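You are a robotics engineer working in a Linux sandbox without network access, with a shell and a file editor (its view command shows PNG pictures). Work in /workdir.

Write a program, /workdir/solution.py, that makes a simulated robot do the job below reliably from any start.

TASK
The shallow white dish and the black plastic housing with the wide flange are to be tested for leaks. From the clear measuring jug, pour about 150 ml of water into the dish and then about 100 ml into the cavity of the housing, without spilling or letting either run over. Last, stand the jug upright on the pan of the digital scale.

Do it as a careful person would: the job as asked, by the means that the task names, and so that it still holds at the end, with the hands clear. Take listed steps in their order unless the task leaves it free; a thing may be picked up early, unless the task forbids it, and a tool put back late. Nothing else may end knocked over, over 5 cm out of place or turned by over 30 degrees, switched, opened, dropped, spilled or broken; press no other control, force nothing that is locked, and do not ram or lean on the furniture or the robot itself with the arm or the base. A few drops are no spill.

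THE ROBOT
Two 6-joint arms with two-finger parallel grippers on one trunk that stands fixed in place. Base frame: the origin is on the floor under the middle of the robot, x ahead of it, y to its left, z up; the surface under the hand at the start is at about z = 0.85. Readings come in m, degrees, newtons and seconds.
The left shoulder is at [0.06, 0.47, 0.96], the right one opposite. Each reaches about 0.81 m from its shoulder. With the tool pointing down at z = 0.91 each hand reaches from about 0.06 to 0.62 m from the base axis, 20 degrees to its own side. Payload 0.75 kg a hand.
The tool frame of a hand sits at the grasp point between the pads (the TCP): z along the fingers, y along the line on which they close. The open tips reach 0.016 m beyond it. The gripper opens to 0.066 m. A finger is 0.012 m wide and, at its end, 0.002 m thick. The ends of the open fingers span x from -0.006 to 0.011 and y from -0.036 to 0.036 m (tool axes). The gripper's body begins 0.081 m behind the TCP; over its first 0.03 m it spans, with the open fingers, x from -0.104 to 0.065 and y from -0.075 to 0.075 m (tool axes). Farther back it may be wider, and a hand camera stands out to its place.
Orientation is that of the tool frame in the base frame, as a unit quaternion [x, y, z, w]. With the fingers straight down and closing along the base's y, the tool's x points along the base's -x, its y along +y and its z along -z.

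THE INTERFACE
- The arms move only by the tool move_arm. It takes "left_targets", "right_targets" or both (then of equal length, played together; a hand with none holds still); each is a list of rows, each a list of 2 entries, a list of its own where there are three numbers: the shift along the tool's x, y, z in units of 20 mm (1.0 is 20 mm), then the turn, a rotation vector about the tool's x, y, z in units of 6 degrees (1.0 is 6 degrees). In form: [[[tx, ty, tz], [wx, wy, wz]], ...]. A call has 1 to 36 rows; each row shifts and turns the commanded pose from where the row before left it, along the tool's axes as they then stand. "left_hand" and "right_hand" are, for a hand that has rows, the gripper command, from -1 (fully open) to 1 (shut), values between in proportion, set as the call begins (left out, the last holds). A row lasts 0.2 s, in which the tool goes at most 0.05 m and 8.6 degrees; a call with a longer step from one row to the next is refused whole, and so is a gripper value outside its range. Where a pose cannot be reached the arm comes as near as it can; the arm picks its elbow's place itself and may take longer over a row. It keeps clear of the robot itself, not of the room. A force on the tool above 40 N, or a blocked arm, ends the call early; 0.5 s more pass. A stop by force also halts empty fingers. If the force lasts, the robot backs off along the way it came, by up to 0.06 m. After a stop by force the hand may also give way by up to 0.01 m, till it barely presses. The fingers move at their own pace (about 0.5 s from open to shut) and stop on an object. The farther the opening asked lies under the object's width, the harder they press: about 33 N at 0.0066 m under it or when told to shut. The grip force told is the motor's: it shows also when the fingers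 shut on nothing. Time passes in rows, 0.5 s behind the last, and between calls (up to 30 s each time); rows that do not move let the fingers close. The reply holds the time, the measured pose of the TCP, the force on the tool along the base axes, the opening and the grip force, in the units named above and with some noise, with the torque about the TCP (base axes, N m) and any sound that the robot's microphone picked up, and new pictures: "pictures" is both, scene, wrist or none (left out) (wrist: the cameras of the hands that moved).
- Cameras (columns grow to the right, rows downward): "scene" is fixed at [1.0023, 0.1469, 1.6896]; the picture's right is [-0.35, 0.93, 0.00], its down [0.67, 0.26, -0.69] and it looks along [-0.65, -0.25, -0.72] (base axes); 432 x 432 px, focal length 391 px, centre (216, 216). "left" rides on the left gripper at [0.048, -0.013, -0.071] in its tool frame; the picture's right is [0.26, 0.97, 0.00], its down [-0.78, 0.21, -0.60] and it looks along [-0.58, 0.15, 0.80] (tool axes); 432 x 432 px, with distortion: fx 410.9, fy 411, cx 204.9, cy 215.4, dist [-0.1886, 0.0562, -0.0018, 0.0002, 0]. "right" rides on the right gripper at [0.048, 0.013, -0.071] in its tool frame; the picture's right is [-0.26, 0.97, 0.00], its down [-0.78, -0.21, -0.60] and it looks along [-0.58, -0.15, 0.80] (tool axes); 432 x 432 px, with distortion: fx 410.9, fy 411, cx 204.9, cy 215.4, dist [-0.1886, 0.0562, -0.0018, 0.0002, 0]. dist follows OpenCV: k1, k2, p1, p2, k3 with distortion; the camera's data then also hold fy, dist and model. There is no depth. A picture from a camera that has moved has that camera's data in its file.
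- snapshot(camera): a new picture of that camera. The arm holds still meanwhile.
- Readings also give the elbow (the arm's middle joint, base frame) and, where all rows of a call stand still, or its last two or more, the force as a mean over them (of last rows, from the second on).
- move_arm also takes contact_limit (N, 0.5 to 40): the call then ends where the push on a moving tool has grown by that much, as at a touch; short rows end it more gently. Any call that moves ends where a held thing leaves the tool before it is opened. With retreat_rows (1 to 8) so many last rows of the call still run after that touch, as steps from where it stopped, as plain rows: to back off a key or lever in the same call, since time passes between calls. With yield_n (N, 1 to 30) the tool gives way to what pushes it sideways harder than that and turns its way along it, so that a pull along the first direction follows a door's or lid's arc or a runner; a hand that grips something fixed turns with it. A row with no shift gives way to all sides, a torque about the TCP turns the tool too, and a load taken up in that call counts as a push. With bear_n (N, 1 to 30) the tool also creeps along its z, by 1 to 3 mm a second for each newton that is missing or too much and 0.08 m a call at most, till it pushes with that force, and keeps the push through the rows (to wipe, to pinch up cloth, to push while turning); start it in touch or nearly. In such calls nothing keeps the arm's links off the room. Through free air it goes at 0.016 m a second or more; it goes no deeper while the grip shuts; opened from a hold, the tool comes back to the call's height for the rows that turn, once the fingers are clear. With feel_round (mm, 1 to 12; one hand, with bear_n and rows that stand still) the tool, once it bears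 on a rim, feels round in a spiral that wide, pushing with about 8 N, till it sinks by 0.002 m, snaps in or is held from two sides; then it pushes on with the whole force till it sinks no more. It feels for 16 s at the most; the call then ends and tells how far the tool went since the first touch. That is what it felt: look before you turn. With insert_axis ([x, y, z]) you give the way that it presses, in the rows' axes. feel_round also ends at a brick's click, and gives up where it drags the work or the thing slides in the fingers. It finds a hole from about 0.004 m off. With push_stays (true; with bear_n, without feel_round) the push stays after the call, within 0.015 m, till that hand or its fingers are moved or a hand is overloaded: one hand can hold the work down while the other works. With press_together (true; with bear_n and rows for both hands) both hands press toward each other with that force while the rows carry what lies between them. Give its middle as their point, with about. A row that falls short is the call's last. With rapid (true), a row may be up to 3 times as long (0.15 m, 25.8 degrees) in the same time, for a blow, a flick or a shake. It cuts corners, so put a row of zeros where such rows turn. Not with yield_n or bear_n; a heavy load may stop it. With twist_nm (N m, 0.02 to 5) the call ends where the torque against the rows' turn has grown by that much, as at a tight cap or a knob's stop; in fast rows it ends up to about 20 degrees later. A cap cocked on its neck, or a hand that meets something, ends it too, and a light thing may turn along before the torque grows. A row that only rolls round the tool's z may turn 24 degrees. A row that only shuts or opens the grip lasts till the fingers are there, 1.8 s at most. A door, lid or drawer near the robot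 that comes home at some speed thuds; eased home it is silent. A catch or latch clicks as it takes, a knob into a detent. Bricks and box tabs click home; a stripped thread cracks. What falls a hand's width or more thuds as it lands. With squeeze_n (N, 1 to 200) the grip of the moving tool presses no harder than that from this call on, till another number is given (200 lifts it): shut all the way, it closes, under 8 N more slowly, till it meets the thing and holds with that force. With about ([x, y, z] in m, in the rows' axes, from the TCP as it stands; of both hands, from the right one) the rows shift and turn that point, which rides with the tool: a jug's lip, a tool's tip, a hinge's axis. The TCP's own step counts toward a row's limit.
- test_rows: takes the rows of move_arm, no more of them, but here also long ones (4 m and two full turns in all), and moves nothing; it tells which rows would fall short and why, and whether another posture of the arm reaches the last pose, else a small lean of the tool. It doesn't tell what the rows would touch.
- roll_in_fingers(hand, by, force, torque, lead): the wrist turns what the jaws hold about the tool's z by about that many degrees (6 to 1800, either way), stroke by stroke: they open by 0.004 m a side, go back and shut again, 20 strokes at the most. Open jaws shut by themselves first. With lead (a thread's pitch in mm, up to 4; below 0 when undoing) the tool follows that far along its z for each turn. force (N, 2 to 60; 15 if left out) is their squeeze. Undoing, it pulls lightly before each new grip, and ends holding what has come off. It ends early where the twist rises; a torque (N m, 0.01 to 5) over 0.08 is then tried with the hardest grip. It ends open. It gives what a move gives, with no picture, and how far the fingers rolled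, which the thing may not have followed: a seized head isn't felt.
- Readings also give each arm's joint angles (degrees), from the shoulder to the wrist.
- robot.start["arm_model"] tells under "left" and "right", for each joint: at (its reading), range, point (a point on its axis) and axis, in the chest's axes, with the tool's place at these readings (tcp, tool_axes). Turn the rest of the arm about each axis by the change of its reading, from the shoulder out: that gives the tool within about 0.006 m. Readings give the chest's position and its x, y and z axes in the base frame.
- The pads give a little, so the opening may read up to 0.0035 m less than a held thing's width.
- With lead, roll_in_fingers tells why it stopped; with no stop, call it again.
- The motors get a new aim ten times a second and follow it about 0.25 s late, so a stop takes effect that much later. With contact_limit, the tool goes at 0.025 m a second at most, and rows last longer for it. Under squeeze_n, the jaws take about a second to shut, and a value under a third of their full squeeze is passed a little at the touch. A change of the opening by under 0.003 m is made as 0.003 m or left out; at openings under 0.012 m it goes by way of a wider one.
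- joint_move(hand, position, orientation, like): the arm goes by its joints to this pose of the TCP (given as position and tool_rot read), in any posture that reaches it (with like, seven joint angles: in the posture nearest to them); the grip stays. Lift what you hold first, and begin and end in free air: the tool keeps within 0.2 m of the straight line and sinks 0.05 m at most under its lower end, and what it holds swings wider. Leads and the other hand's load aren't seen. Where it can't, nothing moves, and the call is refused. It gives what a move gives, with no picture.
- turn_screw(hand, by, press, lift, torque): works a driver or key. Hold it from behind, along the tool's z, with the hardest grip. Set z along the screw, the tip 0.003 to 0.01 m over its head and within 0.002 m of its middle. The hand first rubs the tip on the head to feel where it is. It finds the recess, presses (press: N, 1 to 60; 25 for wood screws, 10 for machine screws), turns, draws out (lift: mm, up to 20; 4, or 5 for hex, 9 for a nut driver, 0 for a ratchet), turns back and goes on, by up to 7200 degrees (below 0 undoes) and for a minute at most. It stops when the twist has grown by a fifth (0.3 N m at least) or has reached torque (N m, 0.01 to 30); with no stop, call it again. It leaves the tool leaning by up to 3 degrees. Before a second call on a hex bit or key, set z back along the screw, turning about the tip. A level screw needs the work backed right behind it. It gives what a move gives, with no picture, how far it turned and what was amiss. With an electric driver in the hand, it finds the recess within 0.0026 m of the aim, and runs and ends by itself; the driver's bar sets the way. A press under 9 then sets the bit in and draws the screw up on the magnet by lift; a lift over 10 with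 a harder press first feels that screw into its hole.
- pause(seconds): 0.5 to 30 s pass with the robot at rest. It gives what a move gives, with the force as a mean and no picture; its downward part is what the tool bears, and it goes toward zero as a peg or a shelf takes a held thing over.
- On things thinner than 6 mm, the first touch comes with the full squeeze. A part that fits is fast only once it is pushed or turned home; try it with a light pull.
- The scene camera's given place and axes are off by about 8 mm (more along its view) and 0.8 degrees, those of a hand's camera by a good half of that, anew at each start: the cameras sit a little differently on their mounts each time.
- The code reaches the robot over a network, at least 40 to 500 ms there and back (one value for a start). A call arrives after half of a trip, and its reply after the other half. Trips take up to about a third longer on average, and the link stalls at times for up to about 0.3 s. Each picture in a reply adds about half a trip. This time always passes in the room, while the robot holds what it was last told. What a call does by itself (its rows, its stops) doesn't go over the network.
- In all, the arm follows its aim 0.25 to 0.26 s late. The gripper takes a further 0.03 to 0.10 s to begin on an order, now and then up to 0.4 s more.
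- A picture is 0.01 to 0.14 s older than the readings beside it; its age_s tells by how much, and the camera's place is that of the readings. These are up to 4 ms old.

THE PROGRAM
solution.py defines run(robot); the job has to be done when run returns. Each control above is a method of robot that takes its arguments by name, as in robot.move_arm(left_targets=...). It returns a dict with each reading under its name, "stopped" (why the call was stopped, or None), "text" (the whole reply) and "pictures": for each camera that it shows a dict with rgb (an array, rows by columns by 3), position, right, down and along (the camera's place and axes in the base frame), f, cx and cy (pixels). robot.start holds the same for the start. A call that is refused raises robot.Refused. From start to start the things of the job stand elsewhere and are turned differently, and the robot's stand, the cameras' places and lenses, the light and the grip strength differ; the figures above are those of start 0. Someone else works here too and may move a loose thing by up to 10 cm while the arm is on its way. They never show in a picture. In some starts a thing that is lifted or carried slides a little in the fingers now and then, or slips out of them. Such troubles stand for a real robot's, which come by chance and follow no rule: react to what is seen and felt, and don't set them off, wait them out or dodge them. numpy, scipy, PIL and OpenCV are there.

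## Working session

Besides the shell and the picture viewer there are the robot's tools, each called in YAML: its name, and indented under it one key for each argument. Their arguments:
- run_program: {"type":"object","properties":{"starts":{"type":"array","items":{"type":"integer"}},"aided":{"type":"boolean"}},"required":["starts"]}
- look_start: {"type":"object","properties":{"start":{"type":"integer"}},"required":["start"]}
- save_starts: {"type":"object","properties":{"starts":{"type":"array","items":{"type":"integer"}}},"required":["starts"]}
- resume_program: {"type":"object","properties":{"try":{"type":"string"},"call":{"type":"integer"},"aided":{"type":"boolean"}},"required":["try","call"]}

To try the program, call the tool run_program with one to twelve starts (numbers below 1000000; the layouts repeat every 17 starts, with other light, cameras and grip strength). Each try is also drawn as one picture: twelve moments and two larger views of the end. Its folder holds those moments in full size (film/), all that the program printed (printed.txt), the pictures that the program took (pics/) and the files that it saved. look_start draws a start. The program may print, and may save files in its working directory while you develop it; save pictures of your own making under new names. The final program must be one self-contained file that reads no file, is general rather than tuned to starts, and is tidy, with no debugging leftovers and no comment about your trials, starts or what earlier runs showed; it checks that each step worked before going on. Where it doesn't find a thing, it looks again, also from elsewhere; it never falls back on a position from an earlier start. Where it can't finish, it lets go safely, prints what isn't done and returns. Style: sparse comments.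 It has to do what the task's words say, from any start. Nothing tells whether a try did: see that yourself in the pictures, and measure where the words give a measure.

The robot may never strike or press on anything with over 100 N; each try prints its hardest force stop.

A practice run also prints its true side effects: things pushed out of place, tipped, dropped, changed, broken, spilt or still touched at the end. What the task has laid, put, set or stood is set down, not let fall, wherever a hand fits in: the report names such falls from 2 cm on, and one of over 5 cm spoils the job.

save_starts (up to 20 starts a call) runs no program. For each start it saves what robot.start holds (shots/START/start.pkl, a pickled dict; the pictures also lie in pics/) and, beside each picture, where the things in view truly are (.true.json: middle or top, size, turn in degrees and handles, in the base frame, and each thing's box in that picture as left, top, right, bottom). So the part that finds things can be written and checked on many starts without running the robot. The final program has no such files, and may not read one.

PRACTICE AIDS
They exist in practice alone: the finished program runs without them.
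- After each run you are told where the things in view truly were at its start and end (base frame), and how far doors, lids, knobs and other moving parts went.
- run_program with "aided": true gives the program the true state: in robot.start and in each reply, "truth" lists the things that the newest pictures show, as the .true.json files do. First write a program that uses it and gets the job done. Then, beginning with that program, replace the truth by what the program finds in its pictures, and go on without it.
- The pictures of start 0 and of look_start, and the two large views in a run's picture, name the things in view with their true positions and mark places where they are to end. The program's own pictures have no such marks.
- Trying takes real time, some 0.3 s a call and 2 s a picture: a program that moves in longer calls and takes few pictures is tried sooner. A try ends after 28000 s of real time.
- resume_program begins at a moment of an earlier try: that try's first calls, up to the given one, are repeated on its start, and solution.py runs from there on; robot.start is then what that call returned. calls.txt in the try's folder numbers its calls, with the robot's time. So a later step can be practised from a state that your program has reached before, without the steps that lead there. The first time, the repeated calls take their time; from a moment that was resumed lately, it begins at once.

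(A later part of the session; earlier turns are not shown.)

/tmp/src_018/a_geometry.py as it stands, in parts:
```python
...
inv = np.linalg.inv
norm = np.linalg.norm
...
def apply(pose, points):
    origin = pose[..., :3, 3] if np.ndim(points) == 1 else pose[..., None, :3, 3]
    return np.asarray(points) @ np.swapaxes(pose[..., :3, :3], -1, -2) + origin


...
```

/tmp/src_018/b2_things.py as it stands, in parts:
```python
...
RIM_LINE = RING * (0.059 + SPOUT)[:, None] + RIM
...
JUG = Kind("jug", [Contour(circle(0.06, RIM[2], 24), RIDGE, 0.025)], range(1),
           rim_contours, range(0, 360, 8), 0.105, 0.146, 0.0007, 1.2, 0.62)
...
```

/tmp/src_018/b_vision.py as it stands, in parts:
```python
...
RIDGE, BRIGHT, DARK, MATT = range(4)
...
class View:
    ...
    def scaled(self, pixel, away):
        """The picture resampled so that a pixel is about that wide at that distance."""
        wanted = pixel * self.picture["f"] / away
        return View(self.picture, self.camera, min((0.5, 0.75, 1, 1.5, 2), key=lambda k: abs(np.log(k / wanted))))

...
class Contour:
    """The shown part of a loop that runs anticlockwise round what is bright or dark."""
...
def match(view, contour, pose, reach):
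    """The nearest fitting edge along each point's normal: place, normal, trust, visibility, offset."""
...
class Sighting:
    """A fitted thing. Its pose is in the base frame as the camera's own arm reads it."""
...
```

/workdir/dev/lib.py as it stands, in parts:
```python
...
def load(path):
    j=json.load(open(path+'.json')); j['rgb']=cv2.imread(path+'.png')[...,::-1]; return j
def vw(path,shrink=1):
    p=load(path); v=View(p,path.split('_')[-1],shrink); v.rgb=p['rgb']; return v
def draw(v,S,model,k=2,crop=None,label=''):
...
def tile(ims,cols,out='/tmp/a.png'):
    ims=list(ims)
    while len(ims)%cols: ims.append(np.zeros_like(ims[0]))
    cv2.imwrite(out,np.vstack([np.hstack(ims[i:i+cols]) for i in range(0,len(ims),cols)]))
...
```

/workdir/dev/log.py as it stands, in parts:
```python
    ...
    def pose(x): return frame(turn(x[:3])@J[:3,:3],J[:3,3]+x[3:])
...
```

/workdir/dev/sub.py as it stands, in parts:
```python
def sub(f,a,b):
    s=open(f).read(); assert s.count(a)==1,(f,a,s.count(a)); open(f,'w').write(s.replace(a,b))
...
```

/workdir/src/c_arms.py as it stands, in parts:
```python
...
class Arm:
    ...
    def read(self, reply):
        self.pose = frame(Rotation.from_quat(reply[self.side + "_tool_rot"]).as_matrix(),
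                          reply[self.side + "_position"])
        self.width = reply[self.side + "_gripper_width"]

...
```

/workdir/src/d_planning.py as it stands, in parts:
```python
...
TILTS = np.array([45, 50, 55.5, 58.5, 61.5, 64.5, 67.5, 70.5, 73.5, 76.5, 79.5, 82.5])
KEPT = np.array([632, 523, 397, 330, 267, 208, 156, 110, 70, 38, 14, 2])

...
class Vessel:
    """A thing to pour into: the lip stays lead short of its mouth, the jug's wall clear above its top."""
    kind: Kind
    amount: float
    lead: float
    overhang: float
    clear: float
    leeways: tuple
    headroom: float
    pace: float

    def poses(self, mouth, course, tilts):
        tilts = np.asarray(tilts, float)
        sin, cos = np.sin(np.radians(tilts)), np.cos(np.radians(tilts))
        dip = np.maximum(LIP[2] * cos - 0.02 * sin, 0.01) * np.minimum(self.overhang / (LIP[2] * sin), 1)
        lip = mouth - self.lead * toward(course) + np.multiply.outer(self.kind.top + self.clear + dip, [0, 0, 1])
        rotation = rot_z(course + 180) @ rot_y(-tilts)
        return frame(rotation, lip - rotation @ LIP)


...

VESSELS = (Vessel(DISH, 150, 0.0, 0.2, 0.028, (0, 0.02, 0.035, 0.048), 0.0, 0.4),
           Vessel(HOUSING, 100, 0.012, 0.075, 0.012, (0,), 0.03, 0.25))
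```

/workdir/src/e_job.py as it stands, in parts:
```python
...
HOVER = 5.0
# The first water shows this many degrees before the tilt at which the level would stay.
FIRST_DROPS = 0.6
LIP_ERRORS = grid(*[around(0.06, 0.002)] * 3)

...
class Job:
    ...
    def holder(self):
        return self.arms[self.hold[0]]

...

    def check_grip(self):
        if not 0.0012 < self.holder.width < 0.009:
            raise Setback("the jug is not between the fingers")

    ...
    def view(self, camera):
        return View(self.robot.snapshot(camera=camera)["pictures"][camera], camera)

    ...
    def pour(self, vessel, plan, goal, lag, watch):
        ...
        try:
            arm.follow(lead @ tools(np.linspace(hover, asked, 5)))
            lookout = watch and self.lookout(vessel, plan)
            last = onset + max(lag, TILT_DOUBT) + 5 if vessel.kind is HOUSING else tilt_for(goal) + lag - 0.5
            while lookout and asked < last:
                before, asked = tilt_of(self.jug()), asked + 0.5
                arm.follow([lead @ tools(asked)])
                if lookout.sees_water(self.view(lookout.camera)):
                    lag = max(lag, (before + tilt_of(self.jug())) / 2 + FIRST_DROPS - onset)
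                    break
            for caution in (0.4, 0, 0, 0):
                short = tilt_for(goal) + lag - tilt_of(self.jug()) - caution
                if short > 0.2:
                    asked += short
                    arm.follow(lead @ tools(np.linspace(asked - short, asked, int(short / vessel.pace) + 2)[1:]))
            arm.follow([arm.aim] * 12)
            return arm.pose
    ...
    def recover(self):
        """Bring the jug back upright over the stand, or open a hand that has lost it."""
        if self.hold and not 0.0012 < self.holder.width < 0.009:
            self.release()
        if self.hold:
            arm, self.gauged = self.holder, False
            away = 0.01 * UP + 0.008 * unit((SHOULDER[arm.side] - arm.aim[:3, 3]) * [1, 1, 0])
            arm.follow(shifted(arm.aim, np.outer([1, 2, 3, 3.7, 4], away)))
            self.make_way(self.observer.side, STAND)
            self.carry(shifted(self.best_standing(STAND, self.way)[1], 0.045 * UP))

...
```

```bash
cd /workdir && cat src/b_vision.py
```

```text
# ---------------------------------------------------------------- pictures

# Contours: a bright line, or the edge of something bright, dark, or bright apart from thin glints.
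RIDGE, BRIGHT, DARK, MATT = range(4)
DIRECTIONS = 16

# Where a hand's open fingers stand in its own picture.
FINGERS = {
    "right": [[(0, 215), (70, 165), (95, 215), (60, 432), (0, 432)],
              [(335, 105), (432, 120), (432, 370), (335, 165)]],
    "left": [[(0, 120), (85, 98), (85, 160), (0, 340)],
             [(345, 160), (432, 222), (432, 432), (360, 432), (320, 205)]],
}


class View:
    """A picture with its camera model. The pose is the one that the robot reads."""

    def __init__(self, picture, camera, shrink=1):
        self.picture, self.camera = picture, camera
        self.pose = frame(camera_axes(picture["right"], picture["down"], picture["along"]),
                          picture["position"])
        self.focal = np.array([picture["f"], picture.get("fy", picture["f"])]) / shrink
        self.centre = np.array([picture["cx"], picture["cy"]]) / shrink - 0.5
        self.dist = np.asarray(picture.get("dist", np.zeros(5)), float)
        gray = np.asarray(picture["rgb"], np.float32).mean(2)
        gray = cv2.resize(gray, None, fx=1 / shrink, fy=1 / shrink,
                          interpolation=cv2.INTER_AREA if shrink >= 1 else cv2.INTER_LINEAR)
        self.gray = np.log(gray + 0.25 * np.median(gray) + 3)
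        self.matt = cv2.morphologyEx(self.gray, cv2.MORPH_OPEN, disc(2))
        self.free = np.zeros(gray.shape, np.uint8)
        self.free[3:-3, 3:-3] = 1
        for outline in FINGERS.get(camera, []):
            cv2.fillPoly(self.free, [np.divide(outline, shrink).astype(np.int32)], 0)
        self._strips, self._maps = {}, {}

    def scaled(self, pixel, away):
        """The picture resampled so that a pixel is about that wide at that distance."""
        wanted = pixel * self.picture["f"] / away
        return View(self.picture, self.camera, min((0.5, 0.75, 1, 1.5, 2), key=lambda k: abs(np.log(k / wanted))))

    def locate(self, points):
        return self.project(apply(inv(self.pose), points))

    def project(self, points):
        depth = np.maximum(points[..., 2], 1e-3)
        x, y = points[..., 0] / depth, points[..., 1] / depth
        r2 = np.minimum(x * x + y * y, 1.5)
        k1, k2, p1, p2, k3 = self.dist
        gain = 1 + r2 * (k1 + r2 * (k2 + r2 * k3))
        return np.stack([x * gain + 2 * p1 * x * y + p2 * (r2 + 2 * x * x),
                         y * gain + p1 * (r2 + 2 * y * y) + 2 * p2 * x * y], -1) * self.focal + self.centre

    def pixels(self, uv):
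        """Rows, columns and whether the scene can be seen there."""
        height, width = self.free.shape
        col = np.clip(np.rint(uv[..., 0]), 0, width - 1).astype(int)
        row = np.clip(np.rint(uv[..., 1]), 0, height - 1).astype(int)
        return row, col, self.free[row, col] > 0

    def outline(self, points, tangents):
        """Picture points, tangents and outward normals of a loop given in camera axes."""
        uv = self.project(points)
        along = unit(self.project(points + 1e-4 * tangents) - uv)
        return uv, along, np.stack([-along[..., 1], along[..., 0]], -1)

    def strip(self, direction, offset):
        """Brightness averaged along a short line that lies offset pixels out in that direction."""
        if direction >= DIRECTIONS // 2:
            direction, offset = direction - DIRECTIONS // 2, -offset
        if (direction, offset) not in self._strips:
            y, x = np.mgrid[-6:7, -6:7].astype(np.float32)
            c, s = toward(360 * direction / DIRECTIONS)[:2]
            kernel = np.exp(-0.5 * ((c * x + s * y - offset) / 0.9) ** 2 - 0.5 * ((c * y - s * x) / 2.8) ** 2)
            self._strips[direction, offset] = cv2.filter2D(self.gray, -1, kernel / kernel.sum())
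        return self._strips[direction, offset]

    def evidence(self, kind, contrast, slack):
        """For each direction, how much each pixel looks like a contour of that kind."""
        if (kind, contrast, slack) not in self._maps:
            if kind == RIDGE:
                maps = [self.strip(d, 0) - np.maximum(self.strip(d, -3), self.strip(d, 3)) for d in range(DIRECTIONS)]
            else:
                maps = [polarised(self.strip(d, -1.5) - self.strip(d, 1.5), kind) for d in range(DIRECTIONS)]
            maps = np.maximum(maps, 0)
            maps = np.maximum(maps - np.roll(maps, DIRECTIONS // 4, 0), 0) * (maps >= 0.75 * maps.max(0))
            maps = maps / (maps + contrast)
            maps = np.array([cv2.dilate(m, disc(slack)) for m in maps])
            self._maps[kind, contrast, slack] = maps - cv2.blur(maps.mean(0), (21, 21))
        return self._maps[kind, contrast, slack]


def disc(radius):
    return cv2.getStructuringElement(cv2.MORPH_ELLIPSE, (2 * radius + 1,) * 2)


def polarised(step, kind):
    return -step if kind == DARK else step


class Contour:
    """The shown part of a loop that runs anticlockwise round what is bright or dark."""

    def __init__(self, loop, kind, contrast, shown=slice(None)):
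        self.points = loop[shown]
        self.tangents = unit(np.roll(loop, -1, 0) - np.roll(loop, 1, 0))[shown]
        self.kind, self.contrast = kind, contrast


def scan(view, contours, poses, slack=3):
    """Score the contours at many poses (base frame) at once."""
    if len(poses) > 8000:
        return np.concatenate([scan(view, contours, poses[i:i + 8000], slack) for i in range(0, len(poses), 8000)])
    poses = (inv(view.pose) @ poses).astype(np.float32)
    total, seen, whole = 0, 0, 0
    for contour in contours:
        uv, _, normal = view.outline(apply(poses, contour.points),
                                     contour.tangents @ np.swapaxes(poses[..., :3, :3], -1, -2))
        direction = np.rint(np.arctan2(normal[..., 1], normal[..., 0]) * DIRECTIONS / (2 * np.pi))
        row, col, visible = view.pixels(uv)
        value = view.evidence(contour.kind, contour.contrast, slack)[direction.astype(int) % DIRECTIONS, row, col]
        total, seen, whole = total + (value * visible).sum(-1), seen + visible.sum(-1), whole + len(contour.points)
    return 2 * total / (seen + whole)


def match(view, contour, pose, reach):
    """The nearest fitting edge along each point's normal: place, normal, trust, visibility, offset."""
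    uv, along, normal = view.outline(apply(pose, contour.points), contour.tangents @ pose[:3, :3].T)
    offsets = np.arange(-reach - 6, reach + 6.01, 0.5)
    grid = (uv[:, None, None] + offsets[None, :, None, None] * normal[:, None, None]
            + np.arange(-2.5, 2.6, 1.25)[None, None, :, None] * along[:, None, None])
    picture = view.matt if contour.kind == MATT else view.gray
    profile = map_coordinates(picture, [grid[..., 1], grid[..., 0]], order=1, mode="nearest").mean(2)
    if contour.kind == RIDGE:
        profile = gaussian_filter1d(profile, 1.8, axis=1)
        contrast = profile - np.maximum(np.roll(profile, 7, 1), np.roll(profile, -7, 1))
        sharp = 2 * profile - np.roll(profile, 4, 1) - np.roll(profile, -4, 1)
    else:
        sharp = contrast = polarised(-5 * gaussian_filter1d(profile, 1.8, axis=1, order=1), contour.kind)
    peak = (sharp >= np.roll(sharp, 1, 1)) & (sharp > np.roll(sharp, -1, 1)) & (np.abs(offsets) <= reach)
    strength = np.maximum(contrast, 0) * peak
    strength = strength / (strength + contour.contrast)
    best = np.argmax(strength * np.exp(-0.4 * (offsets / reach) ** 2), 1).clip(1, len(offsets) - 2)
    index = np.arange(len(uv))
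    before, at, after = (sharp[index, best + k] for k in (-1, 0, 1))
    offset = offsets[best] + np.clip(0.25 * (after - before) / np.maximum(2 * at - before - after, 1e-9), -0.25, 0.25)
    visible = view.pixels(uv)[2]
    trust = np.clip((strength[index, best] - 0.2) / 0.3, 0, 1) * visible
    return uv + offset[:, None] * normal, normal, trust, visible, offset


@dataclass
class Sighting:
    """A fitted thing. Its pose is in the base frame as the camera's own arm reads it."""
    view: View
    pose: np.ndarray
    shape: np.ndarray
    support: np.ndarray
    quality: float


def refine(view, model, pose, prior, tilt_sd, height_sd=0.05, yaw_sd=30.0, shape=(), shape_sd=(),
           reaches=(6, 4, 3, 2, 1.5), tolerance=1.1):
    """Fit the pose and the shape numbers of model(eye, *shape) to the picture's edges."""
    to_camera = inv(view.pose)
    shape = first = np.array(shape, float)
    sd = np.r_[np.radians([tilt_sd, tilt_sd, yaw_sd]), 0.05, 0.05, height_sd, shape_sd]

    def moved(step):
        return frame(turn(step[:3]) @ pose[:3, :3], pose[:3, 3] + step[3:6]), shape + step[6:]

    for reach in reaches:
        eye = apply(inv(pose), view.pose[:3, 3])
        contours = model(eye, *shape)
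        found = [match(view, contour, to_camera @ pose, reach) for contour in contours]
        targets, normals, weights = (np.concatenate([f[k] for f in found]) for k in range(3))

        def misfit(step):
            at, numbers = moved(step)
            points = np.vstack([c.points for c in (model(eye, *numbers) if step[6:].any() else contours)])
            return np.sum((view.project(apply(to_camera @ at, points)) - targets) * normals, 1)

        step = np.zeros(len(sd))
        error = misfit(step)
        slopes = np.array([(misfit(1e-5 * axis) - error) / 1e-5 for axis in np.eye(len(sd))]).T
        strain = np.r_[turn_of(pose[:3, :3] @ prior[:3, :3].T), pose[:3, 3] - prior[:3, 3], shape - first]
        for softness in (1.0, 0.6, 0.4, 0.3, 0.3):
            robust = weights / (1 + ((error + slopes @ step) / (softness * reach + 0.3)) ** 2) ** 2
            information = slopes.T @ (robust[:, None] * slopes) + np.diag(sd ** -2.0)
            step = -np.linalg.solve(information, slopes.T @ (robust * error) + strain / sd ** 2)
        pose, shape = moved(step)
    support, seen, sizes = [], [], []
    for contour in model(apply(inv(pose), view.pose[:3, 3]), *shape):
        _, _, trust, visible, offset = match(view, contour, to_camera @ pose, tolerance + 1.5)
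        support.append(trust @ (np.abs(offset) < tolerance) / max(visible.sum(), 1))
        seen.append(visible.sum())
        sizes.append(len(visible))
    quality = np.average(support, weights=sizes) * np.sqrt(sum(seen) / sum(sizes))
    return Sighting(view, pose, shape, np.array(support), quality)


def grid(*axes):
    return np.stack(np.meshgrid(*axes, indexing="ij"), -1).reshape(-1, len(axes))


def around(half, step):
    count = int(np.ceil(half / step - 1e-9))
    return step * np.arange(-count, count + 1)


def peaks(scores, places, count, apart):
    """Indices of the best scores that lie apart from each other."""
    scores, chosen = scores.copy(), []
    while len(chosen) < count and np.isfinite(scores.max()):
        chosen.append(np.argmax(scores))
        scores[norm(places - places[chosen[-1]], axis=1) < apart] = -np.inf
    return chosen
```

```bash
cd /workdir && cat src/b2_things.py; cat /tmp/yaw.py
```

```text
# ---------------------------------------------------------------- things

RIM, LIP = np.array([0, 0, 0.144]), np.array([-0.071, 0, 0.144])
FLOOR, FLOOR_RADIUS, TAPER = 0.003, 0.0487, 0.068
PAN = np.array([0, 0.018, 0.018])
FLANGE = frame(rot_y(14.3), [0, 0, 0.076])
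RING = circle(1.0, 0.0, 72)
SPOUT = 0.0116 * np.exp(-(np.arccos(-RING[:, 0]) / 0.3) ** 2)
RIM_LINE = RING * (0.059 + SPOUT)[:, None] + RIM
NEAR_LIP = RIM_LINE[26:47:2]


def ring(radius, z):
    return RING * radius + [0, 0, z]


SHELL = [ring(0.0497, 0), ring(0.0563, 0.1), RIM_LINE]


def rectangle(x, y, z, corner, count):
    """A loop of evenly spaced points with half sides x and y."""
    arcs = circle(corner, z, 32)
    arcs[:, :2] += np.sign(circle(1, 0, 32) @ rot_z(-1))[:, :2] * [x - corner, y - corner]
    arcs = np.vstack([arcs, arcs[:1]])
    length = np.r_[0, np.cumsum(norm(np.diff(arcs, axis=0), axis=1))]
    at = (np.arange(count) + 0.5) / count * length[-1]
    return np.stack([np.interp(at, length, column) for column in arcs.T], 1)


def facing(eye):
    return RING[:, :2] @ unit(eye[:2])


def rim_contours(eye):
    return [Contour(RIM_LINE, RIDGE, 0.025)]


def water_contours(eye, level, slope_x=0.0, slope_y=0.0):
    z = level + (FLOOR_RADIUS + TAPER * (level - FLOOR)) * (RING[:, :2] @ [slope_x, slope_y])
    edge = RING * (FLOOR_RADIUS + TAPER * (z - FLOOR))[:, None] + np.outer(z, [0, 0, 1])
    return [Contour(edge, MATT, 0.025, facing(eye) < -0.3), Contour(edge, DARK, 0.025, facing(eye) > 0.5)]


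def floor_contours(eye):
    return [Contour(ring(FLOOR_RADIUS, FLOOR), BRIGHT, 0.025, facing(eye) > 0.4)]


def jug_contours(eye, *water):
    return rim_contours(eye) + floor_contours(eye) + water_contours(eye, *water)


def weighed_contours(eye):
    return rim_contours(eye) + [Contour(SHELL[0], DARK, 0.05, facing(eye) > -0.2)]


def dish_contours(eye):
    wall_shows = RING[:, :2] @ eye[:2] - 0.094 > 0.27 * (eye[2] - 0.022)
    return [Contour(np.where(wall_shows[:, None], ring(0.088, 0), ring(0.094, 0.022)), BRIGHT, 0.3)]


def housing_contours(eye, every=1):
    return [Contour(apply(FLANGE, ring(0.04, -0.005)[::every]), DARK, 0.12),
            Contour(apply(FLANGE, ring(0.0677, 0)[::every]), BRIGHT, 0.06)]


def scale_contours(eye):
    return [Contour(rectangle(0.085, 0.11, 0.018, 0.015, 72), BRIGHT, 0.15),
            Contour(circle(0.009, 0.018, 16) + [0.055, -0.086, 0], DARK, 0.15)]


@dataclass(eq=False)
class Kind:
    """How a thing is looked for: a rough outline with its yaws, then its contours with theirs."""
    name: str
    outline: list
    rough_yaws: range
    contours: object
    yaws: range
    radius: float
    top: float
    pixel: float
    tolerance: float
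    sure: float


JUG = Kind("jug", [Contour(circle(0.06, RIM[2], 24), RIDGE, 0.025)], range(1),
           rim_contours, range(0, 360, 8), 0.105, 0.146, 0.0007, 1.2, 0.62)
WEIGHED = replace(JUG, outline=JUG.outline + [Contour(SHELL[0][::4], DARK, 0.05)], contours=weighed_contours,
                  pixel=0.001, tolerance=1.5, sure=0.5)
DISH = Kind("dish", [Contour(circle(0.093, 0.018, 24), BRIGHT, 0.3)], range(1),
            dish_contours, range(1), 0.095, 0.022, 0.0026, 2.0, 0.55)
HOUSING = Kind("housing", housing_contours(None, 4), range(0, 360, 45),
               housing_contours, range(0, 360, 15), 0.085, 0.1, 0.002, 1.5, 0.6)
SCALE = Kind("scale", [Contour(rectangle(0.085, 0.11, 0.018, 0.015, 24), BRIGHT, 0.15)], range(0, 180, 10),
             scale_contours, range(0, 360, 5), 0.135, 0.02, 0.0026, 1.3, 0.65)


def volume_at(level):
    """Millilitres in the jug with the water that high on its axis."""
    radius = FLOOR_RADIUS + TAPER * (level - FLOOR)
    return 0.95e6 * np.pi * (radius ** 3 - FLOOR_RADIUS ** 3) / (3 * TAPER)


def varied(pose, top, cells):
    """Poses shifted by the first three columns, then yawed and leant about their top by the rest."""
    pivot = frame(origin=[0, 0, top])
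    turns = frame(rot_x(cells[:, 4]) @ rot_y(cells[:, 5]) @ rot_z(cells[:, 3]))
    return shifted(pose @ pivot @ turns @ inv(pivot), cells[:, :3])


def search(view, kind, guess, half, count=3, yaws=None, lean=0):
    """Fits of a thing within half (x, y, z) and lean degrees of a guessed pose, best first."""
    eye, free = view.pose[:3, 3], view.camera != "scene"
    away = norm(apply(guess, [0, 0, kind.top]) - eye)
    view = view.scaled(kind.pixel, away)
    step = 4.5 * away / view.focal[0]
    deep = 18 * step * away
    cells = grid(around(half[0], step), around(half[1], step), around(free * half[2], deep),
                 kind.rough_yaws, around(lean, 5), around(lean, 5))
    roughs = varied(guess, kind.top, cells)
    near = grid(around(step, step / 2), around(step, step / 2), around(free * deep / 2, deep / 2),
                yaws or kind.yaws, *[around(min(lean, 3), 3)] * 2)
    found = []
    for rough in roughs[peaks(scan(view, kind.outline, roughs), cells * [1, 1, 0.6, 0, 0.002, 0.002], count, 0.02)]:
        ray = unit(apply(rough, [0, 0, kind.top]) - eye)
        poses = shifted(varied(rough, kind.top, near * [1, 1, 0, 1, 1, 1]), near[:, 2:3] * ray)
        scores = scan(view, kind.contours(apply(inv(rough), eye)), poses, 2)
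        fits = [refine(view, kind.contours, pose, pose, *((3.0, 0.03) if free else (0.5, 0.01)),
                       tolerance=kind.tolerance) for pose in poses[peaks(scores, toward(near[:, 3]), 4, 0.15)]]
        found.append(max(fits, key=lambda fit: fit.quality))
    return sorted(found, key=lambda fit: -fit.quality)


def fit_water(rim, steepest):
    """From a fitted rim, the whole jug with its level and the slope of the water in it."""
    view, eye = rim.view, apply(inv(rim.pose), rim.view.pose[:3, 3])
    leans = grid([0], [0], [0], [0], around(3, 0.5), around(3, 0.5))
    poses = varied(rim.pose, RIM[2], leans)
    floors = scan(view, floor_contours(eye), poses, 1) - 0.005 * np.sum(leans ** 2, 1)
    levels = np.arange(FLOOR + 0.002, 0.085, 0.0012)
    slopes = grid([0], [0], [0], [0], around(steepest, 2), around(steepest, 2))
    cells = grid(levels, np.tan(np.radians(around(steepest, 2))), np.tan(np.radians(around(steepest, 2))))
    fits = []
    for pose in poses[peaks(floors, leans, 2, 1.2)]:
        water = np.concatenate([scan(view, water_contours(eye, z), varied(pose, z, slopes), 1) for z in levels])
        for level, across, along in cells[peaks(water, cells * [1, 0.04, 0.04], 2, 0.003)]:
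            sd = 0.002 + 0.01 * steepest
            fits.append(refine(view, jug_contours, pose, rim.pose, 3.0, shape=(level, -along, across),
                               shape_sd=(0.01, sd, sd), reaches=(3, 3, 2, 2, 1.5, 1.5)))
    return max(fits, key=lambda fit: fit.support.sum())


def silhouette(view, jug):
    mask = np.zeros(view.gray.shape, np.uint8)
    for rings in zip(SHELL, SHELL[1:]):
        corners = view.locate(apply(jug, np.vstack(rings)))
        cv2.fillConvexPoly(mask, cv2.convexHull(np.rint(16 * corners).astype(np.int32)), 1, shift=4)
    return mask


def brightened(before, after, point):
    """1 where glass has come into the picture, 0 where not, a half where that would not show."""
    shift = np.subtract(*(view.locate(point) for view in (after, before)))
    old = cv2.warpAffine(before.gray, np.c_[np.eye(2), shift], before.gray.shape[::-1], borderMode=cv2.BORDER_REPLICATE)
    change = cv2.GaussianBlur(after.gray - old, (0, 0), 0.8)
    glass = np.clip((change - np.median(change) - 0.04) / 0.08, 0, 1)
    blind = (old > np.median(old) + 0.6) | (after.free == 0)
    return np.where(blind, np.maximum(glass, 0.5), glass).astype(np.float32)


def lip_chart(views, jugs, hand):
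    """How well each pixel suits the lip, from two pictures between which the jug has come forward."""
    view, lip = views[1], apply(jugs[1], LIP)
    centre, per_metre = view.locate(lip), view.focal[0] / norm(lip - view.pose[:3, 3])
    glass = brightened(*views, lip)
    rows, cols = np.indices(glass.shape)
    weight = np.exp(-0.5 * (np.hypot(cols - centre[0], rows - centre[1]) / (0.045 * per_metre)) ** 2)
    for *middle, radius in hand:
        u, v = view.locate(middle)
        weight[np.hypot(cols - u, rows - v) < radius * view.focal[0] / norm(middle - view.pose[:3, 3])] = 0
    half, band, charts = int(0.1 * per_metre), disc(int(0.014 * per_metre)), []
    for angles in grid(*[around(5, 5)] * 3):
        turned = frame(turn(np.radians(angles)), LIP) @ frame(origin=-LIP)
        old, new = (silhouette(view, jug @ turned) for jug in jugs)
        inside = new > old
        outside = cv2.dilate(inside.astype(np.uint8), band) > (old | new)
        kernel = sum(sign * weight * part / (np.sum(weight * part) + (0.008 * per_metre) ** 2)
                     for sign, part in ((1, inside), (-1, outside)))
        kernel = cv2.getRectSubPix(kernel.astype(np.float32), (2 * half + 1,) * 2, tuple(centre))
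        charts.append(cv2.filter2D(glass, -1, kernel) - 0.0003 * angles @ angles)
    return np.max(charts, 0)


class Lookout:
    """Watches the plain inside of a vessel for the first water, which is brighter than black and darker than white."""

    def __init__(self, view, inside, black):
        self.camera, self.sign = view.camera, 1 if black else -1
        self.band, self.step, self.margin = (0.55, 0.4, disc(3)) if black else (0.12, 0.028, disc(2))
        self.inside = np.zeros(view.gray.shape, np.uint8)
        cv2.fillConvexPoly(self.inside, cv2.convexHull(np.rint(view.locate(inside)).astype(np.int32)), 1)
        self.inside &= view.free & (np.max(view.picture["rgb"], 2) < 255)
        self.remember(view)

    def remember(self, view):
        self.level = self.sign * cv2.GaussianBlur(view.gray, (0, 0), 0.8)
        plainest = np.percentile(np.r_[self.level[self.inside > 0], np.inf], 10, method="lower")
        plain = self.level < min(plainest + self.band, np.median(self.level) - 0.5)
        self.plain = cv2.erode(self.inside & plain, self.margin) > 0

    def sees_water(self, view):
        level, plain = self.level, self.plain
        self.remember(view)
        rise = self.level - cv2.dilate(level, disc(1)) - np.median(self.level - level)
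        return np.sum(plain & (rise > self.step)) >= 5
exec(open('/workdir/dev/ev.py').read())
S=[]
for run in sorted(glob.glob('/workdir/runs/01[248]_*')+glob.glob('/workdir/runs/024_*')):
    run=run.split('/')[-1]
    for e in events(run):
        if e['kind']=='jug' and e['cam']!='scene' and tuple(e['half'])[0] in(0.07,0.15):
            T=e['snap']['truth']; T=T['things'] if isinstance(T,dict) else T; t=[x for x in T if x['name']=='measuring jug']
            if not t or t[0].get('tilt',0)>5: continue
            h=heading(np.array(t[0]['handles'][0])-t[0]['centre'])
            S.append(dict(run=run,path=e['path'],guess=e['guess'],half=e['half'],yaw=h,err=wrap(heading(e['pose'][:3,0])-h),prior=wrap(heading(e['guess'][:3,0])-h),q=e['q'],pose=e['pose'],n=e['n']))
pickle.dump(S,open('/tmp/yaws.pkl','wb'))
err=np.array([s['err'] for s in S]); print(len(S),np.percentile(np.abs(err),[50,75,90,95]))
for s in S:
    if abs(s['err'])>7: print(s['run'],s['n'],s['path'][-9:],'err %.0f prior %.0f q %.2f'%(s['err'],s['prior'],s['q']))
print('prior err',np.percentile(np.abs([s['prior'] for s in S]),[50,75,90,95]))
```

```bash
cd /workdir && cp -r src /tmp/src_024 && cat > /tmp/e1.py <<'EOF'
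exec(open('dev/sub.py').read())
sub(J,'''    def check_grip(self):
        if not 0.0012 < self.holder.width < 0.009:
''','''    def has_jug(self):
        return 0.0012 < self.holder.width < 0.012

    def check_grip(self):
        if not self.has_jug():
''')
sub(J,'if self.hold and not 0.0012 < self.holder.width < 0.009:','if self.hold and not self.has_jug():')
sub(P,'KEPT = np.array([632, 523, 397, 330, 267, 208, 156, 110, 70, 38, 14, 2])','KEPT = np.array([632, 523, 392, 322, 258, 203, 156, 115, 83, 56, 34, 17])')
sub(J,'''# The first water shows this many degrees before the tilt at which the level would stay.
FIRST_DROPS = 0.6
''','')
sub(J,'+ FIRST_DROPS - onset','+ vessel.early - onset')
sub(P,'''    """A thing to pour into: the lip stays lead short of its mouth, the jug's wall clear above its top."""''',
'''    """A thing to pour into: the lip stays lead short of its mouth, the jug's wall clear above its top.

    The first water shows in it early by some degrees, before the tilt at which the level would stay.
    """''')
sub(P,'''    pace: float

''','''    pace: float
    early: float

''')
sub(P,'0.048), 0.0, 0.4),','0.048), 0.0, 0.4, 0.7),')
sub(P,'(0,), 0.03, 0.25))','(0,), 0.03, 0.25, 0.25))')
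EOF
python /tmp/e1.py && grep -n "0.009" src/e_job.py; sed -n 322,333p src/e_job.py; cat dev/ev.py dev/lib.py; python /tmp/yaw.py
```

```text
246:        return now[3] - first[3] > 0.009 or angle_between(now[:3], first[:3]) > 9
350:        arm.line(shifted(arm.aim, -0.009 * UP), 0.006)
                self.drift = drift
        arm.line(arm.aim @ inv(arm.pose) @ standing @ grip, 0.015)
        arm.settle(standing @ grip, 0.004, 2.0, 1)
        arm.grip(0.0)
        self.hold, self.grip, self.first_grip, self.gauged = hold, grip, None, False
        del self.places[JUG]
        self.check_grip()
        arm.line(shifted(arm.aim, 0.065 * UP), 0.012)
        self.check_grip()

    def rim_is_below(self, arm, standing):
        fit = search(self.view(arm.side), JUG, standing, (0.01, 0.01, 0.01), 1, range(1))[0]
exec(open('/workdir/dev/lib.py').read())
for f in ('c_arms','d_planning'): exec(compile(open(f'/workdir/src/{f}.py').read(),f,'exec'))
def events(run):
    """search events with their picture path"""
    EV=pickle.load(open(f'/workdir/runs/{run}/log.pkl','rb')); pics=sorted(p[:-4] for p in glob.glob(f'/workdir/runs/{run}/pics/*.png') if not p.split('/')[-1].startswith('000'))
    k=-1; out=[]; last=None; read={}
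    for e in EV:
        if 'read' in e: read=dict(read,**e['read']); e['read']=read
        if e['call']=='snapshot': k+=1; last=e
        elif e['call']=='search' and k>=0: out.append(dict(e,path=pics[k],snap=last))
    return out
def holdpics(run):
    EV=pickle.load(open(f'/workdir/runs/{run}/log.pkl','rb')); pics=sorted((p[:-4] for p in glob.glob(f'/workdir/runs/{run}/pics/*.png') if not p.split('/')[-1].startswith('000_')),key=lambda p:int(p.split('/')[-1].split('_')[0]))
    k=-1; out=[]
    for e in EV:
        if e['call']=='snapshot': k+=1
        elif e['call']=='holdpic': out.append(dict(e,path=pics[k]))
    return out
import sys,glob,json,time,pickle
sys.path.insert(0,'/workdir/dev')
for f in ('a_geometry','b_vision','b2_things'): exec(compile(open(f'/workdir/src/{f}.py').read(),f,'exec'))
np.set_printoptions(precision=4,suppress=True,linewidth=200)
def load(path):
    j=json.load(open(path+'.json')); j['rgb']=cv2.imread(path+'.png')[...,::-1]; return j
def vw(path,shrink=1):
    p=load(path); v=View(p,path.split('_')[-1],shrink); v.rgb=p['rgb']; return v
def draw(v,S,model,k=2,crop=None,label=''):
    if S is not None: v=S.view
    im=v.picture['rgb'][...,::-1].astype(np.float32); lo,hi=np.percentile(im,[1,92]); im=np.clip((im-lo)/(hi-lo)*220+15,0,255).astype(np.uint8)
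    im=cv2.resize(im,None,fx=k,fy=k,interpolation=cv2.INTER_CUBIC); kk=k*432/v.gray.shape[0]
    if S is not None:
        U=[]
        for C in model(apply(inv(S.pose),v.pose[:3,3]),*S.shape):
            uv,_,tr,vis,off=match(v,C,inv(v.pose)@S.pose,2.5); P=v.project(apply(inv(v.pose)@S.pose,C.points)); U.append(P)
            for p,t,o in zip(P,tr,off):
                if np.abs(p).max()<2000: cv2.circle(im,tuple(int(round(((c+.5)*kk-.5)*16)) for c in p),14,(0,255,0) if t>0.3 and abs(o)<1.1 else (0,0,255),-1,cv2.LINE_AA,4)
        if crop:
            U=np.vstack(U); c=((U.min(0)+U.max(0))/2*kk).astype(int).clip(crop//2,im.shape[0]-crop//2); im=im[c[1]-crop//2:c[1]+crop//2,c[0]-crop//2:c[0]+crop//2].copy()
    elif crop: im=cv2.resize(im,(crop,crop))
    cv2.putText(im,label,(4,16),0,0.55,(0,255,255),1,cv2.LINE_AA); return im
def tile(ims,cols,out='/tmp/a.png'):
    ims=list(ims)
    while len(ims)%cols: ims.append(np.zeros_like(ims[0]))
    cv2.imwrite(out,np.vstack([np.hstack(ims[i:i+cols]) for i in range(0,len(ims),cols)]))
NAMES={'jug':'measuring jug','dish':'weighing dish','housing':'plastic housing','scale':'digital scale'}
def truth_of(things,name):
    t=[x for x in things if x['name']==NAMES[name]]
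    if not t: return None
    t=t[0]; R=rot_z(t['yaw']); c=np.array(t['centre'],float); c[2]=t['foot_top_z'][0]
    return frame(R@rot_z(42*(name=='housing')),c+R@{'jug':[-0.015,0,0],'housing':[0.010,-0.002,0]}.get(name,[0,0,0]))
def start_truth(n): return list({x['name']:x for c in ('left','right','scene') for x in json.load(open(f'/workdir/shots/{n}/pics/000_{c}.true.json'))['things']}.values())
218 [  2.627    5.1604  88.175  111.0636]
014_start20 299 334_right err 123 prior -31 q 0.66
014_start20 302 337_right err -108 prior 123 q 0.49
014_start20 304 339_right err -163 prior 123 q 0.83
014_start20 306 341_right err 21 prior -163 q 0.23
014_start20 308 343_right err -86 prior -163 q 0.29
014_start20 310 345_right err 52 prior -31 q 0.61
014_start20 312 348_right err 125 prior -31 q 0.60
014_start20 343 379_right err 94 prior -27 q 0.74
014_start20 346 382_right err 94 prior 94 q 0.59
014_start20 348 384_right err 94 prior 94 q 0.79
014_start20 350 386_right err 117 prior 94 q 0.67
014_start20 357 393_right err 122 prior 117 q 0.59
014_start20 359 395_right err 148 prior 117 q 0.86
014_start20 361 397_right err -179 prior 148 q 0.21
014_start20 363 399_right err 162 prior 148 q 0.10
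014_start20 365 401_right err 69 prior -27 q 0.53
014_start20 367 403_right err 68 prior -27 q 0.66
014_start20 369 406_right err 85 prior 68 q 0.64
014_start20 378 415_right err 93 prior 63 q 0.88
014_start20 380 417_right err -111 prior 93 q 0.38
014_start20 382 419_right err 52 prior 93 q 0.34
014_start20 384 421_right err 82 prior -49 q 0.55
014_start20 386 423_right err -107 prior -49 q 0.65
014_start20 388 426_right err -105 prior -107 q 0.35
014_start20 392 430_right err 86 prior -49 q 0.51
014_start20 394 432_right err -106 prior -49 q 0.59
014_start20 427 465_right err 71 prior -48 q 0.71
014_start20 432 470_right err -70 prior -4 q 0.47
014_start20 434 472_right err 156 prior -4 q 0.52
014_start20 436 474_right err 54 prior -48 q 0.61
014_start20 468 506_right err 76 prior -41 q 0.74
014_start20 473 511_right err -107 prior -5 q 0.50
014_start20 475 513_right err -136 prior -5 q 0.38
014_start20 477 515_right err 107 prior -41 q 0.61
014_start20 481 519_right err -62 prior -2 q 0.46
014_start20 489 528_right err -29 prior -2 q 0.56
014_start20 493 532_right err -44 prior -2 q 0.69
014_start25 79 /098_left err -61 prior -3 q 0.63
014_start31 231 261_right err 8 prior -18 q 0.70
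018_start48 3 /003_left err -113 prior 72 q 0.66
018_start48 5 /006_left err 76 prior 72 q 0.63
024_start60 33 040_right err 8 prior 1 q 0.55
024_start65 91 /108_left err 30 prior 1 q 0.69
024_start65 94 /112_left err 34 prior 40 q 0.70
024_start65 98 /117_left err -26 prior 3 q 0.62
prior err [ 2.5016  8.5365 69.0326 95.2186]
```

```bash
cd /workdir && cat > /tmp/y2.py <<'EOF'
exec(open('/workdir/dev/ev.py').read())
S=pickle.load(open('/tmp/yaws.pkl','rb'))
sel=[s for s in S if s['run']!='014_start20' and abs(s['err'])>20]+[s for s in S if s['run']!='014_start20' and abs(s['err'])<5][::29]
ims=[]
for s in sel[:12]:
    v=vw(s['path']); f=Sighting(v,s['pose'],np.array([]),None,0)
    ims.append(cv2.resize(draw(v,f,rim_contours,k=1,label='%s %.0f q%.2f'%(s['run'][4:],s['err'],s['q'])),(400,400)))
tile(ims,4)
EOF
python /tmp/y2.py
```

```text
(no output)
```

View /tmp/a.png

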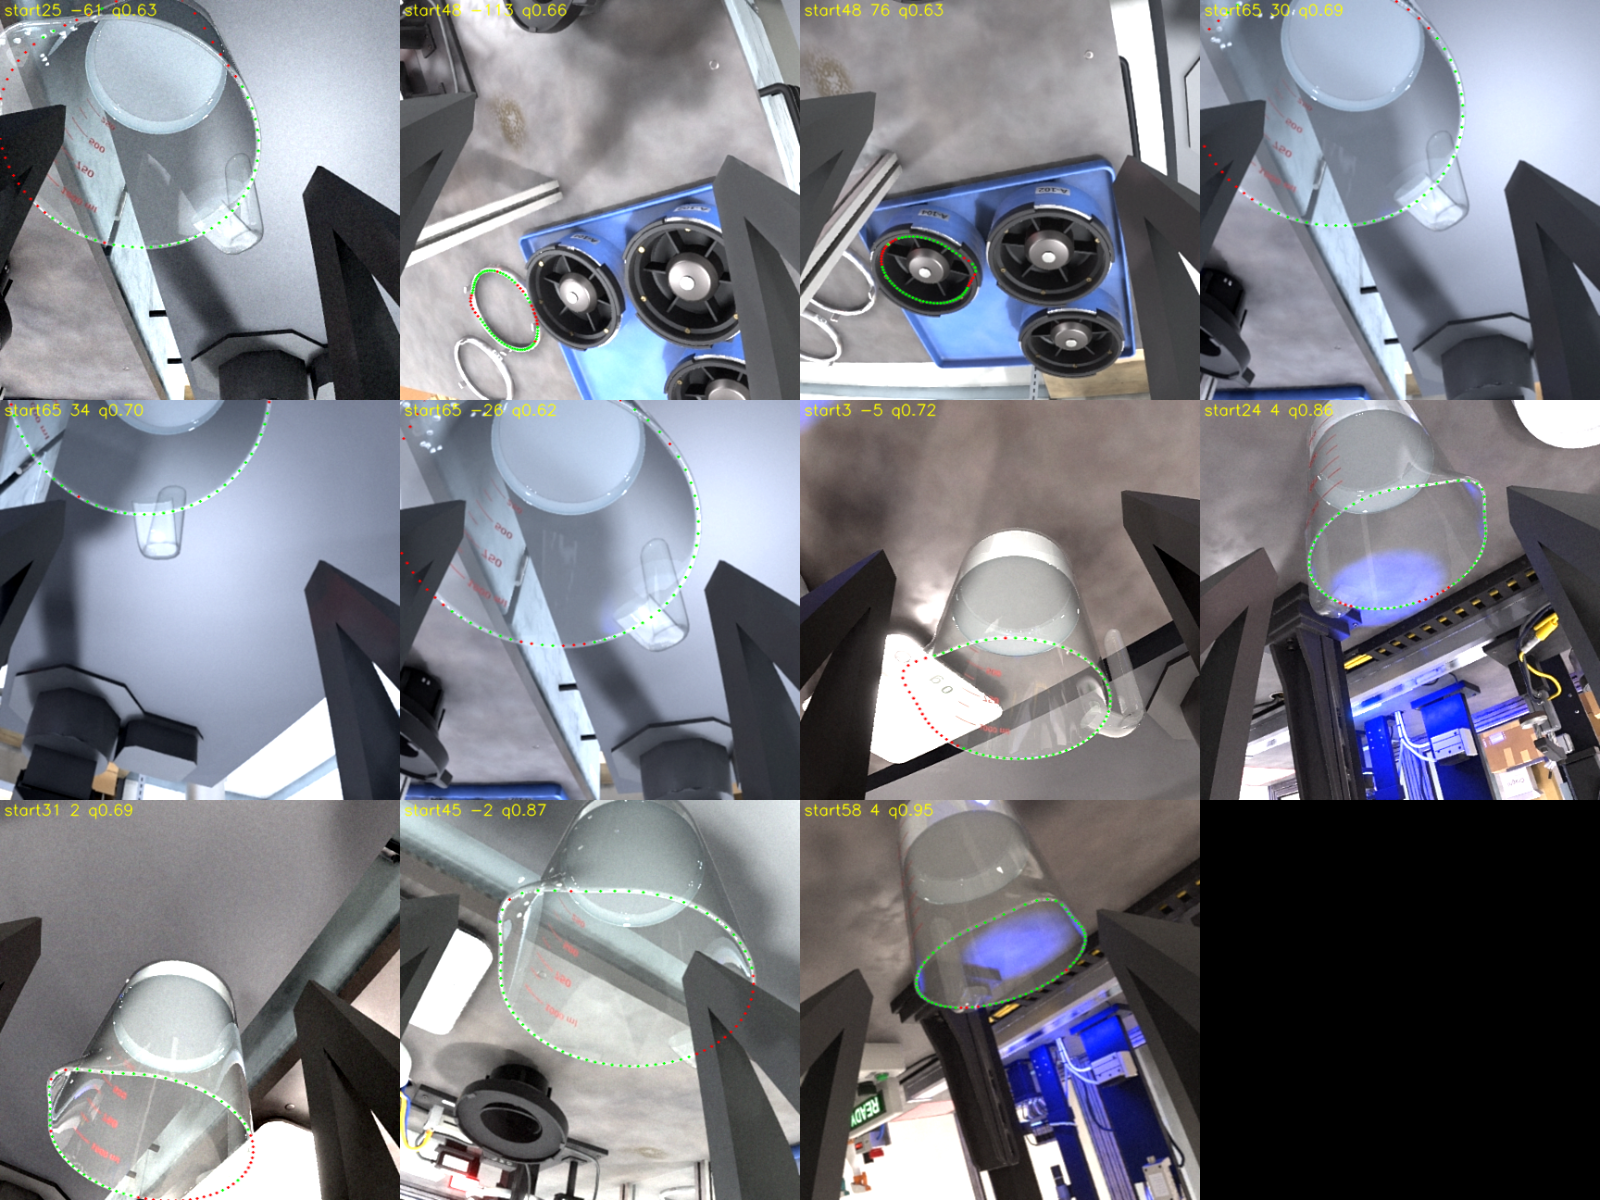

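```bash
cd /workdir && cat > /tmp/y3.py <<'EOF'
exec(open('/workdir/dev/ev.py').read())
S=pickle.load(open('/tmp/yaws.pkl','rb'))
S=[s for s in S if s['run']!='014_start20' and s['q']>0.5]
def spout(fit):
    _,_,trust,vis,off=match(fit.view,Contour(RIM_LINE,RIDGE,0.025,slice(31,42)),inv(fit.view.pose)@fit.pose,2.7)
    return np.mean(trust*(np.abs(off)<1.2)),vis.mean()
R=[]
for s in S:
    v=vw(s['path']); away=norm(apply(s['guess'],[0,0,JUG.top])-v.pose[:3,3]); v=v.scaled(JUG.pixel,away)
    f=Sighting(v,s['pose'],np.array([]),None,0)
    a,b=spout(f); R.append((a,b,s['err'],s['prior'],s['q'],s['half'][0]))
    if a<0.5 or abs(s['err'])>6: print(s['run'],s['n'],'spout %.2f vis %.2f err %.0f prior %.0f q %.2f half %.2f'%R[-1])
R=np.array(R); print(len(R),(R[:,0]<0.5).sum())
m=R[:,5]==0.07
print('prior err',np.sort(np.abs(R[m,3]))[::-1][:25].round())
EOF
python /tmp/y3.py
```

```text
012_start3 2 spout 0.09 vis 1.00 err -5 prior -1 q 0.72 half 0.07
012_start5 56 spout 0.36 vis 0.36 err -3 prior 0 q 0.83 half 0.07
012_start5 100 spout 0.27 vis 0.27 err -3 prior 1 q 0.87 half 0.07
012_start5 144 spout 0.27 vis 0.27 err -3 prior 1 q 0.89 half 0.07
012_start5 266 spout 0.26 vis 0.27 err 2 prior -1 q 0.57 half 0.07
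014_start22 75 spout 0.18 vis 0.18 err 2 prior 1 q 0.88 half 0.07
014_start22 573 spout 0.45 vis 0.73 err -0 prior -2 q 0.74 half 0.07
014_start23 774 spout 0.36 vis 0.45 err -1 prior -2 q 0.73 half 0.07
014_start23 849 spout 0.27 vis 0.36 err -2 prior -3 q 0.73 half 0.07
014_start25 79 spout 0.09 vis 0.55 err -61 prior -3 q 0.63 half 0.07
014_start26 11 spout 0.82 vis 1.00 err -6 prior 0 q 0.57 half 0.07
014_start28 2 spout 0.36 vis 0.36 err 5 prior 0 q 0.89 half 0.07
014_start29 3 spout 0.36 vis 0.36 err 1 prior -1 q 0.81 half 0.07
014_start31 231 spout 0.29 vis 1.00 err 8 prior -18 q 0.70 half 0.15
014_start33 2 spout 0.36 vis 0.36 err 0 prior 2 q 0.82 half 0.07
018_start39 131 spout 0.18 vis 0.18 err 1 prior 1 q 0.88 half 0.07
018_start39 240 spout 0.76 vis 1.00 err 6 prior -2 q 0.60 half 0.07
018_start44 33 spout 0.27 vis 0.27 err 1 prior 3 q 0.65 half 0.07
018_start45 2 spout 0.36 vis 0.36 err 4 prior -0 q 0.88 half 0.07
018_start45 330 spout 1.00 vis 1.00 err 6 prior 5 q 0.94 half 0.07
018_start48 3 spout 0.36 vis 1.00 err -113 prior 72 q 0.66 half 0.15
018_start48 5 spout 0.55 vis 1.00 err 76 prior 72 q 0.63 half 0.15
024_start58 336 spout 0.55 vis 1.00 err 7 prior 4 q 0.82 half 0.07
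024_start60 33 spout 0.45 vis 1.00 err 8 prior 1 q 0.55 half 0.07
024_start61 64 spout 0.27 vis 0.27 err 2 prior -1 q 0.81 half 0.07
024_start65 91 spout 0.02 vis 0.09 err 30 prior 1 q 0.69 half 0.07
024_start65 94 spout 0.00 vis 0.00 err 34 prior 40 q 0.70 half 0.07
024_start65 98 spout 0.00 vis 0.09 err -26 prior 3 q 0.62 half 0.07
024_start65 100 spout 0.09 vis 0.09 err -2 prior -26 q 0.83 half 0.07
160 24
prior err [68. 61. 40. 26. 10.  9.  8.  7.  7.  6.  5.  5.  5.  5.  5.  4.  4.  4.  4.  4.  4.  4.  3.  3.  3.]
```

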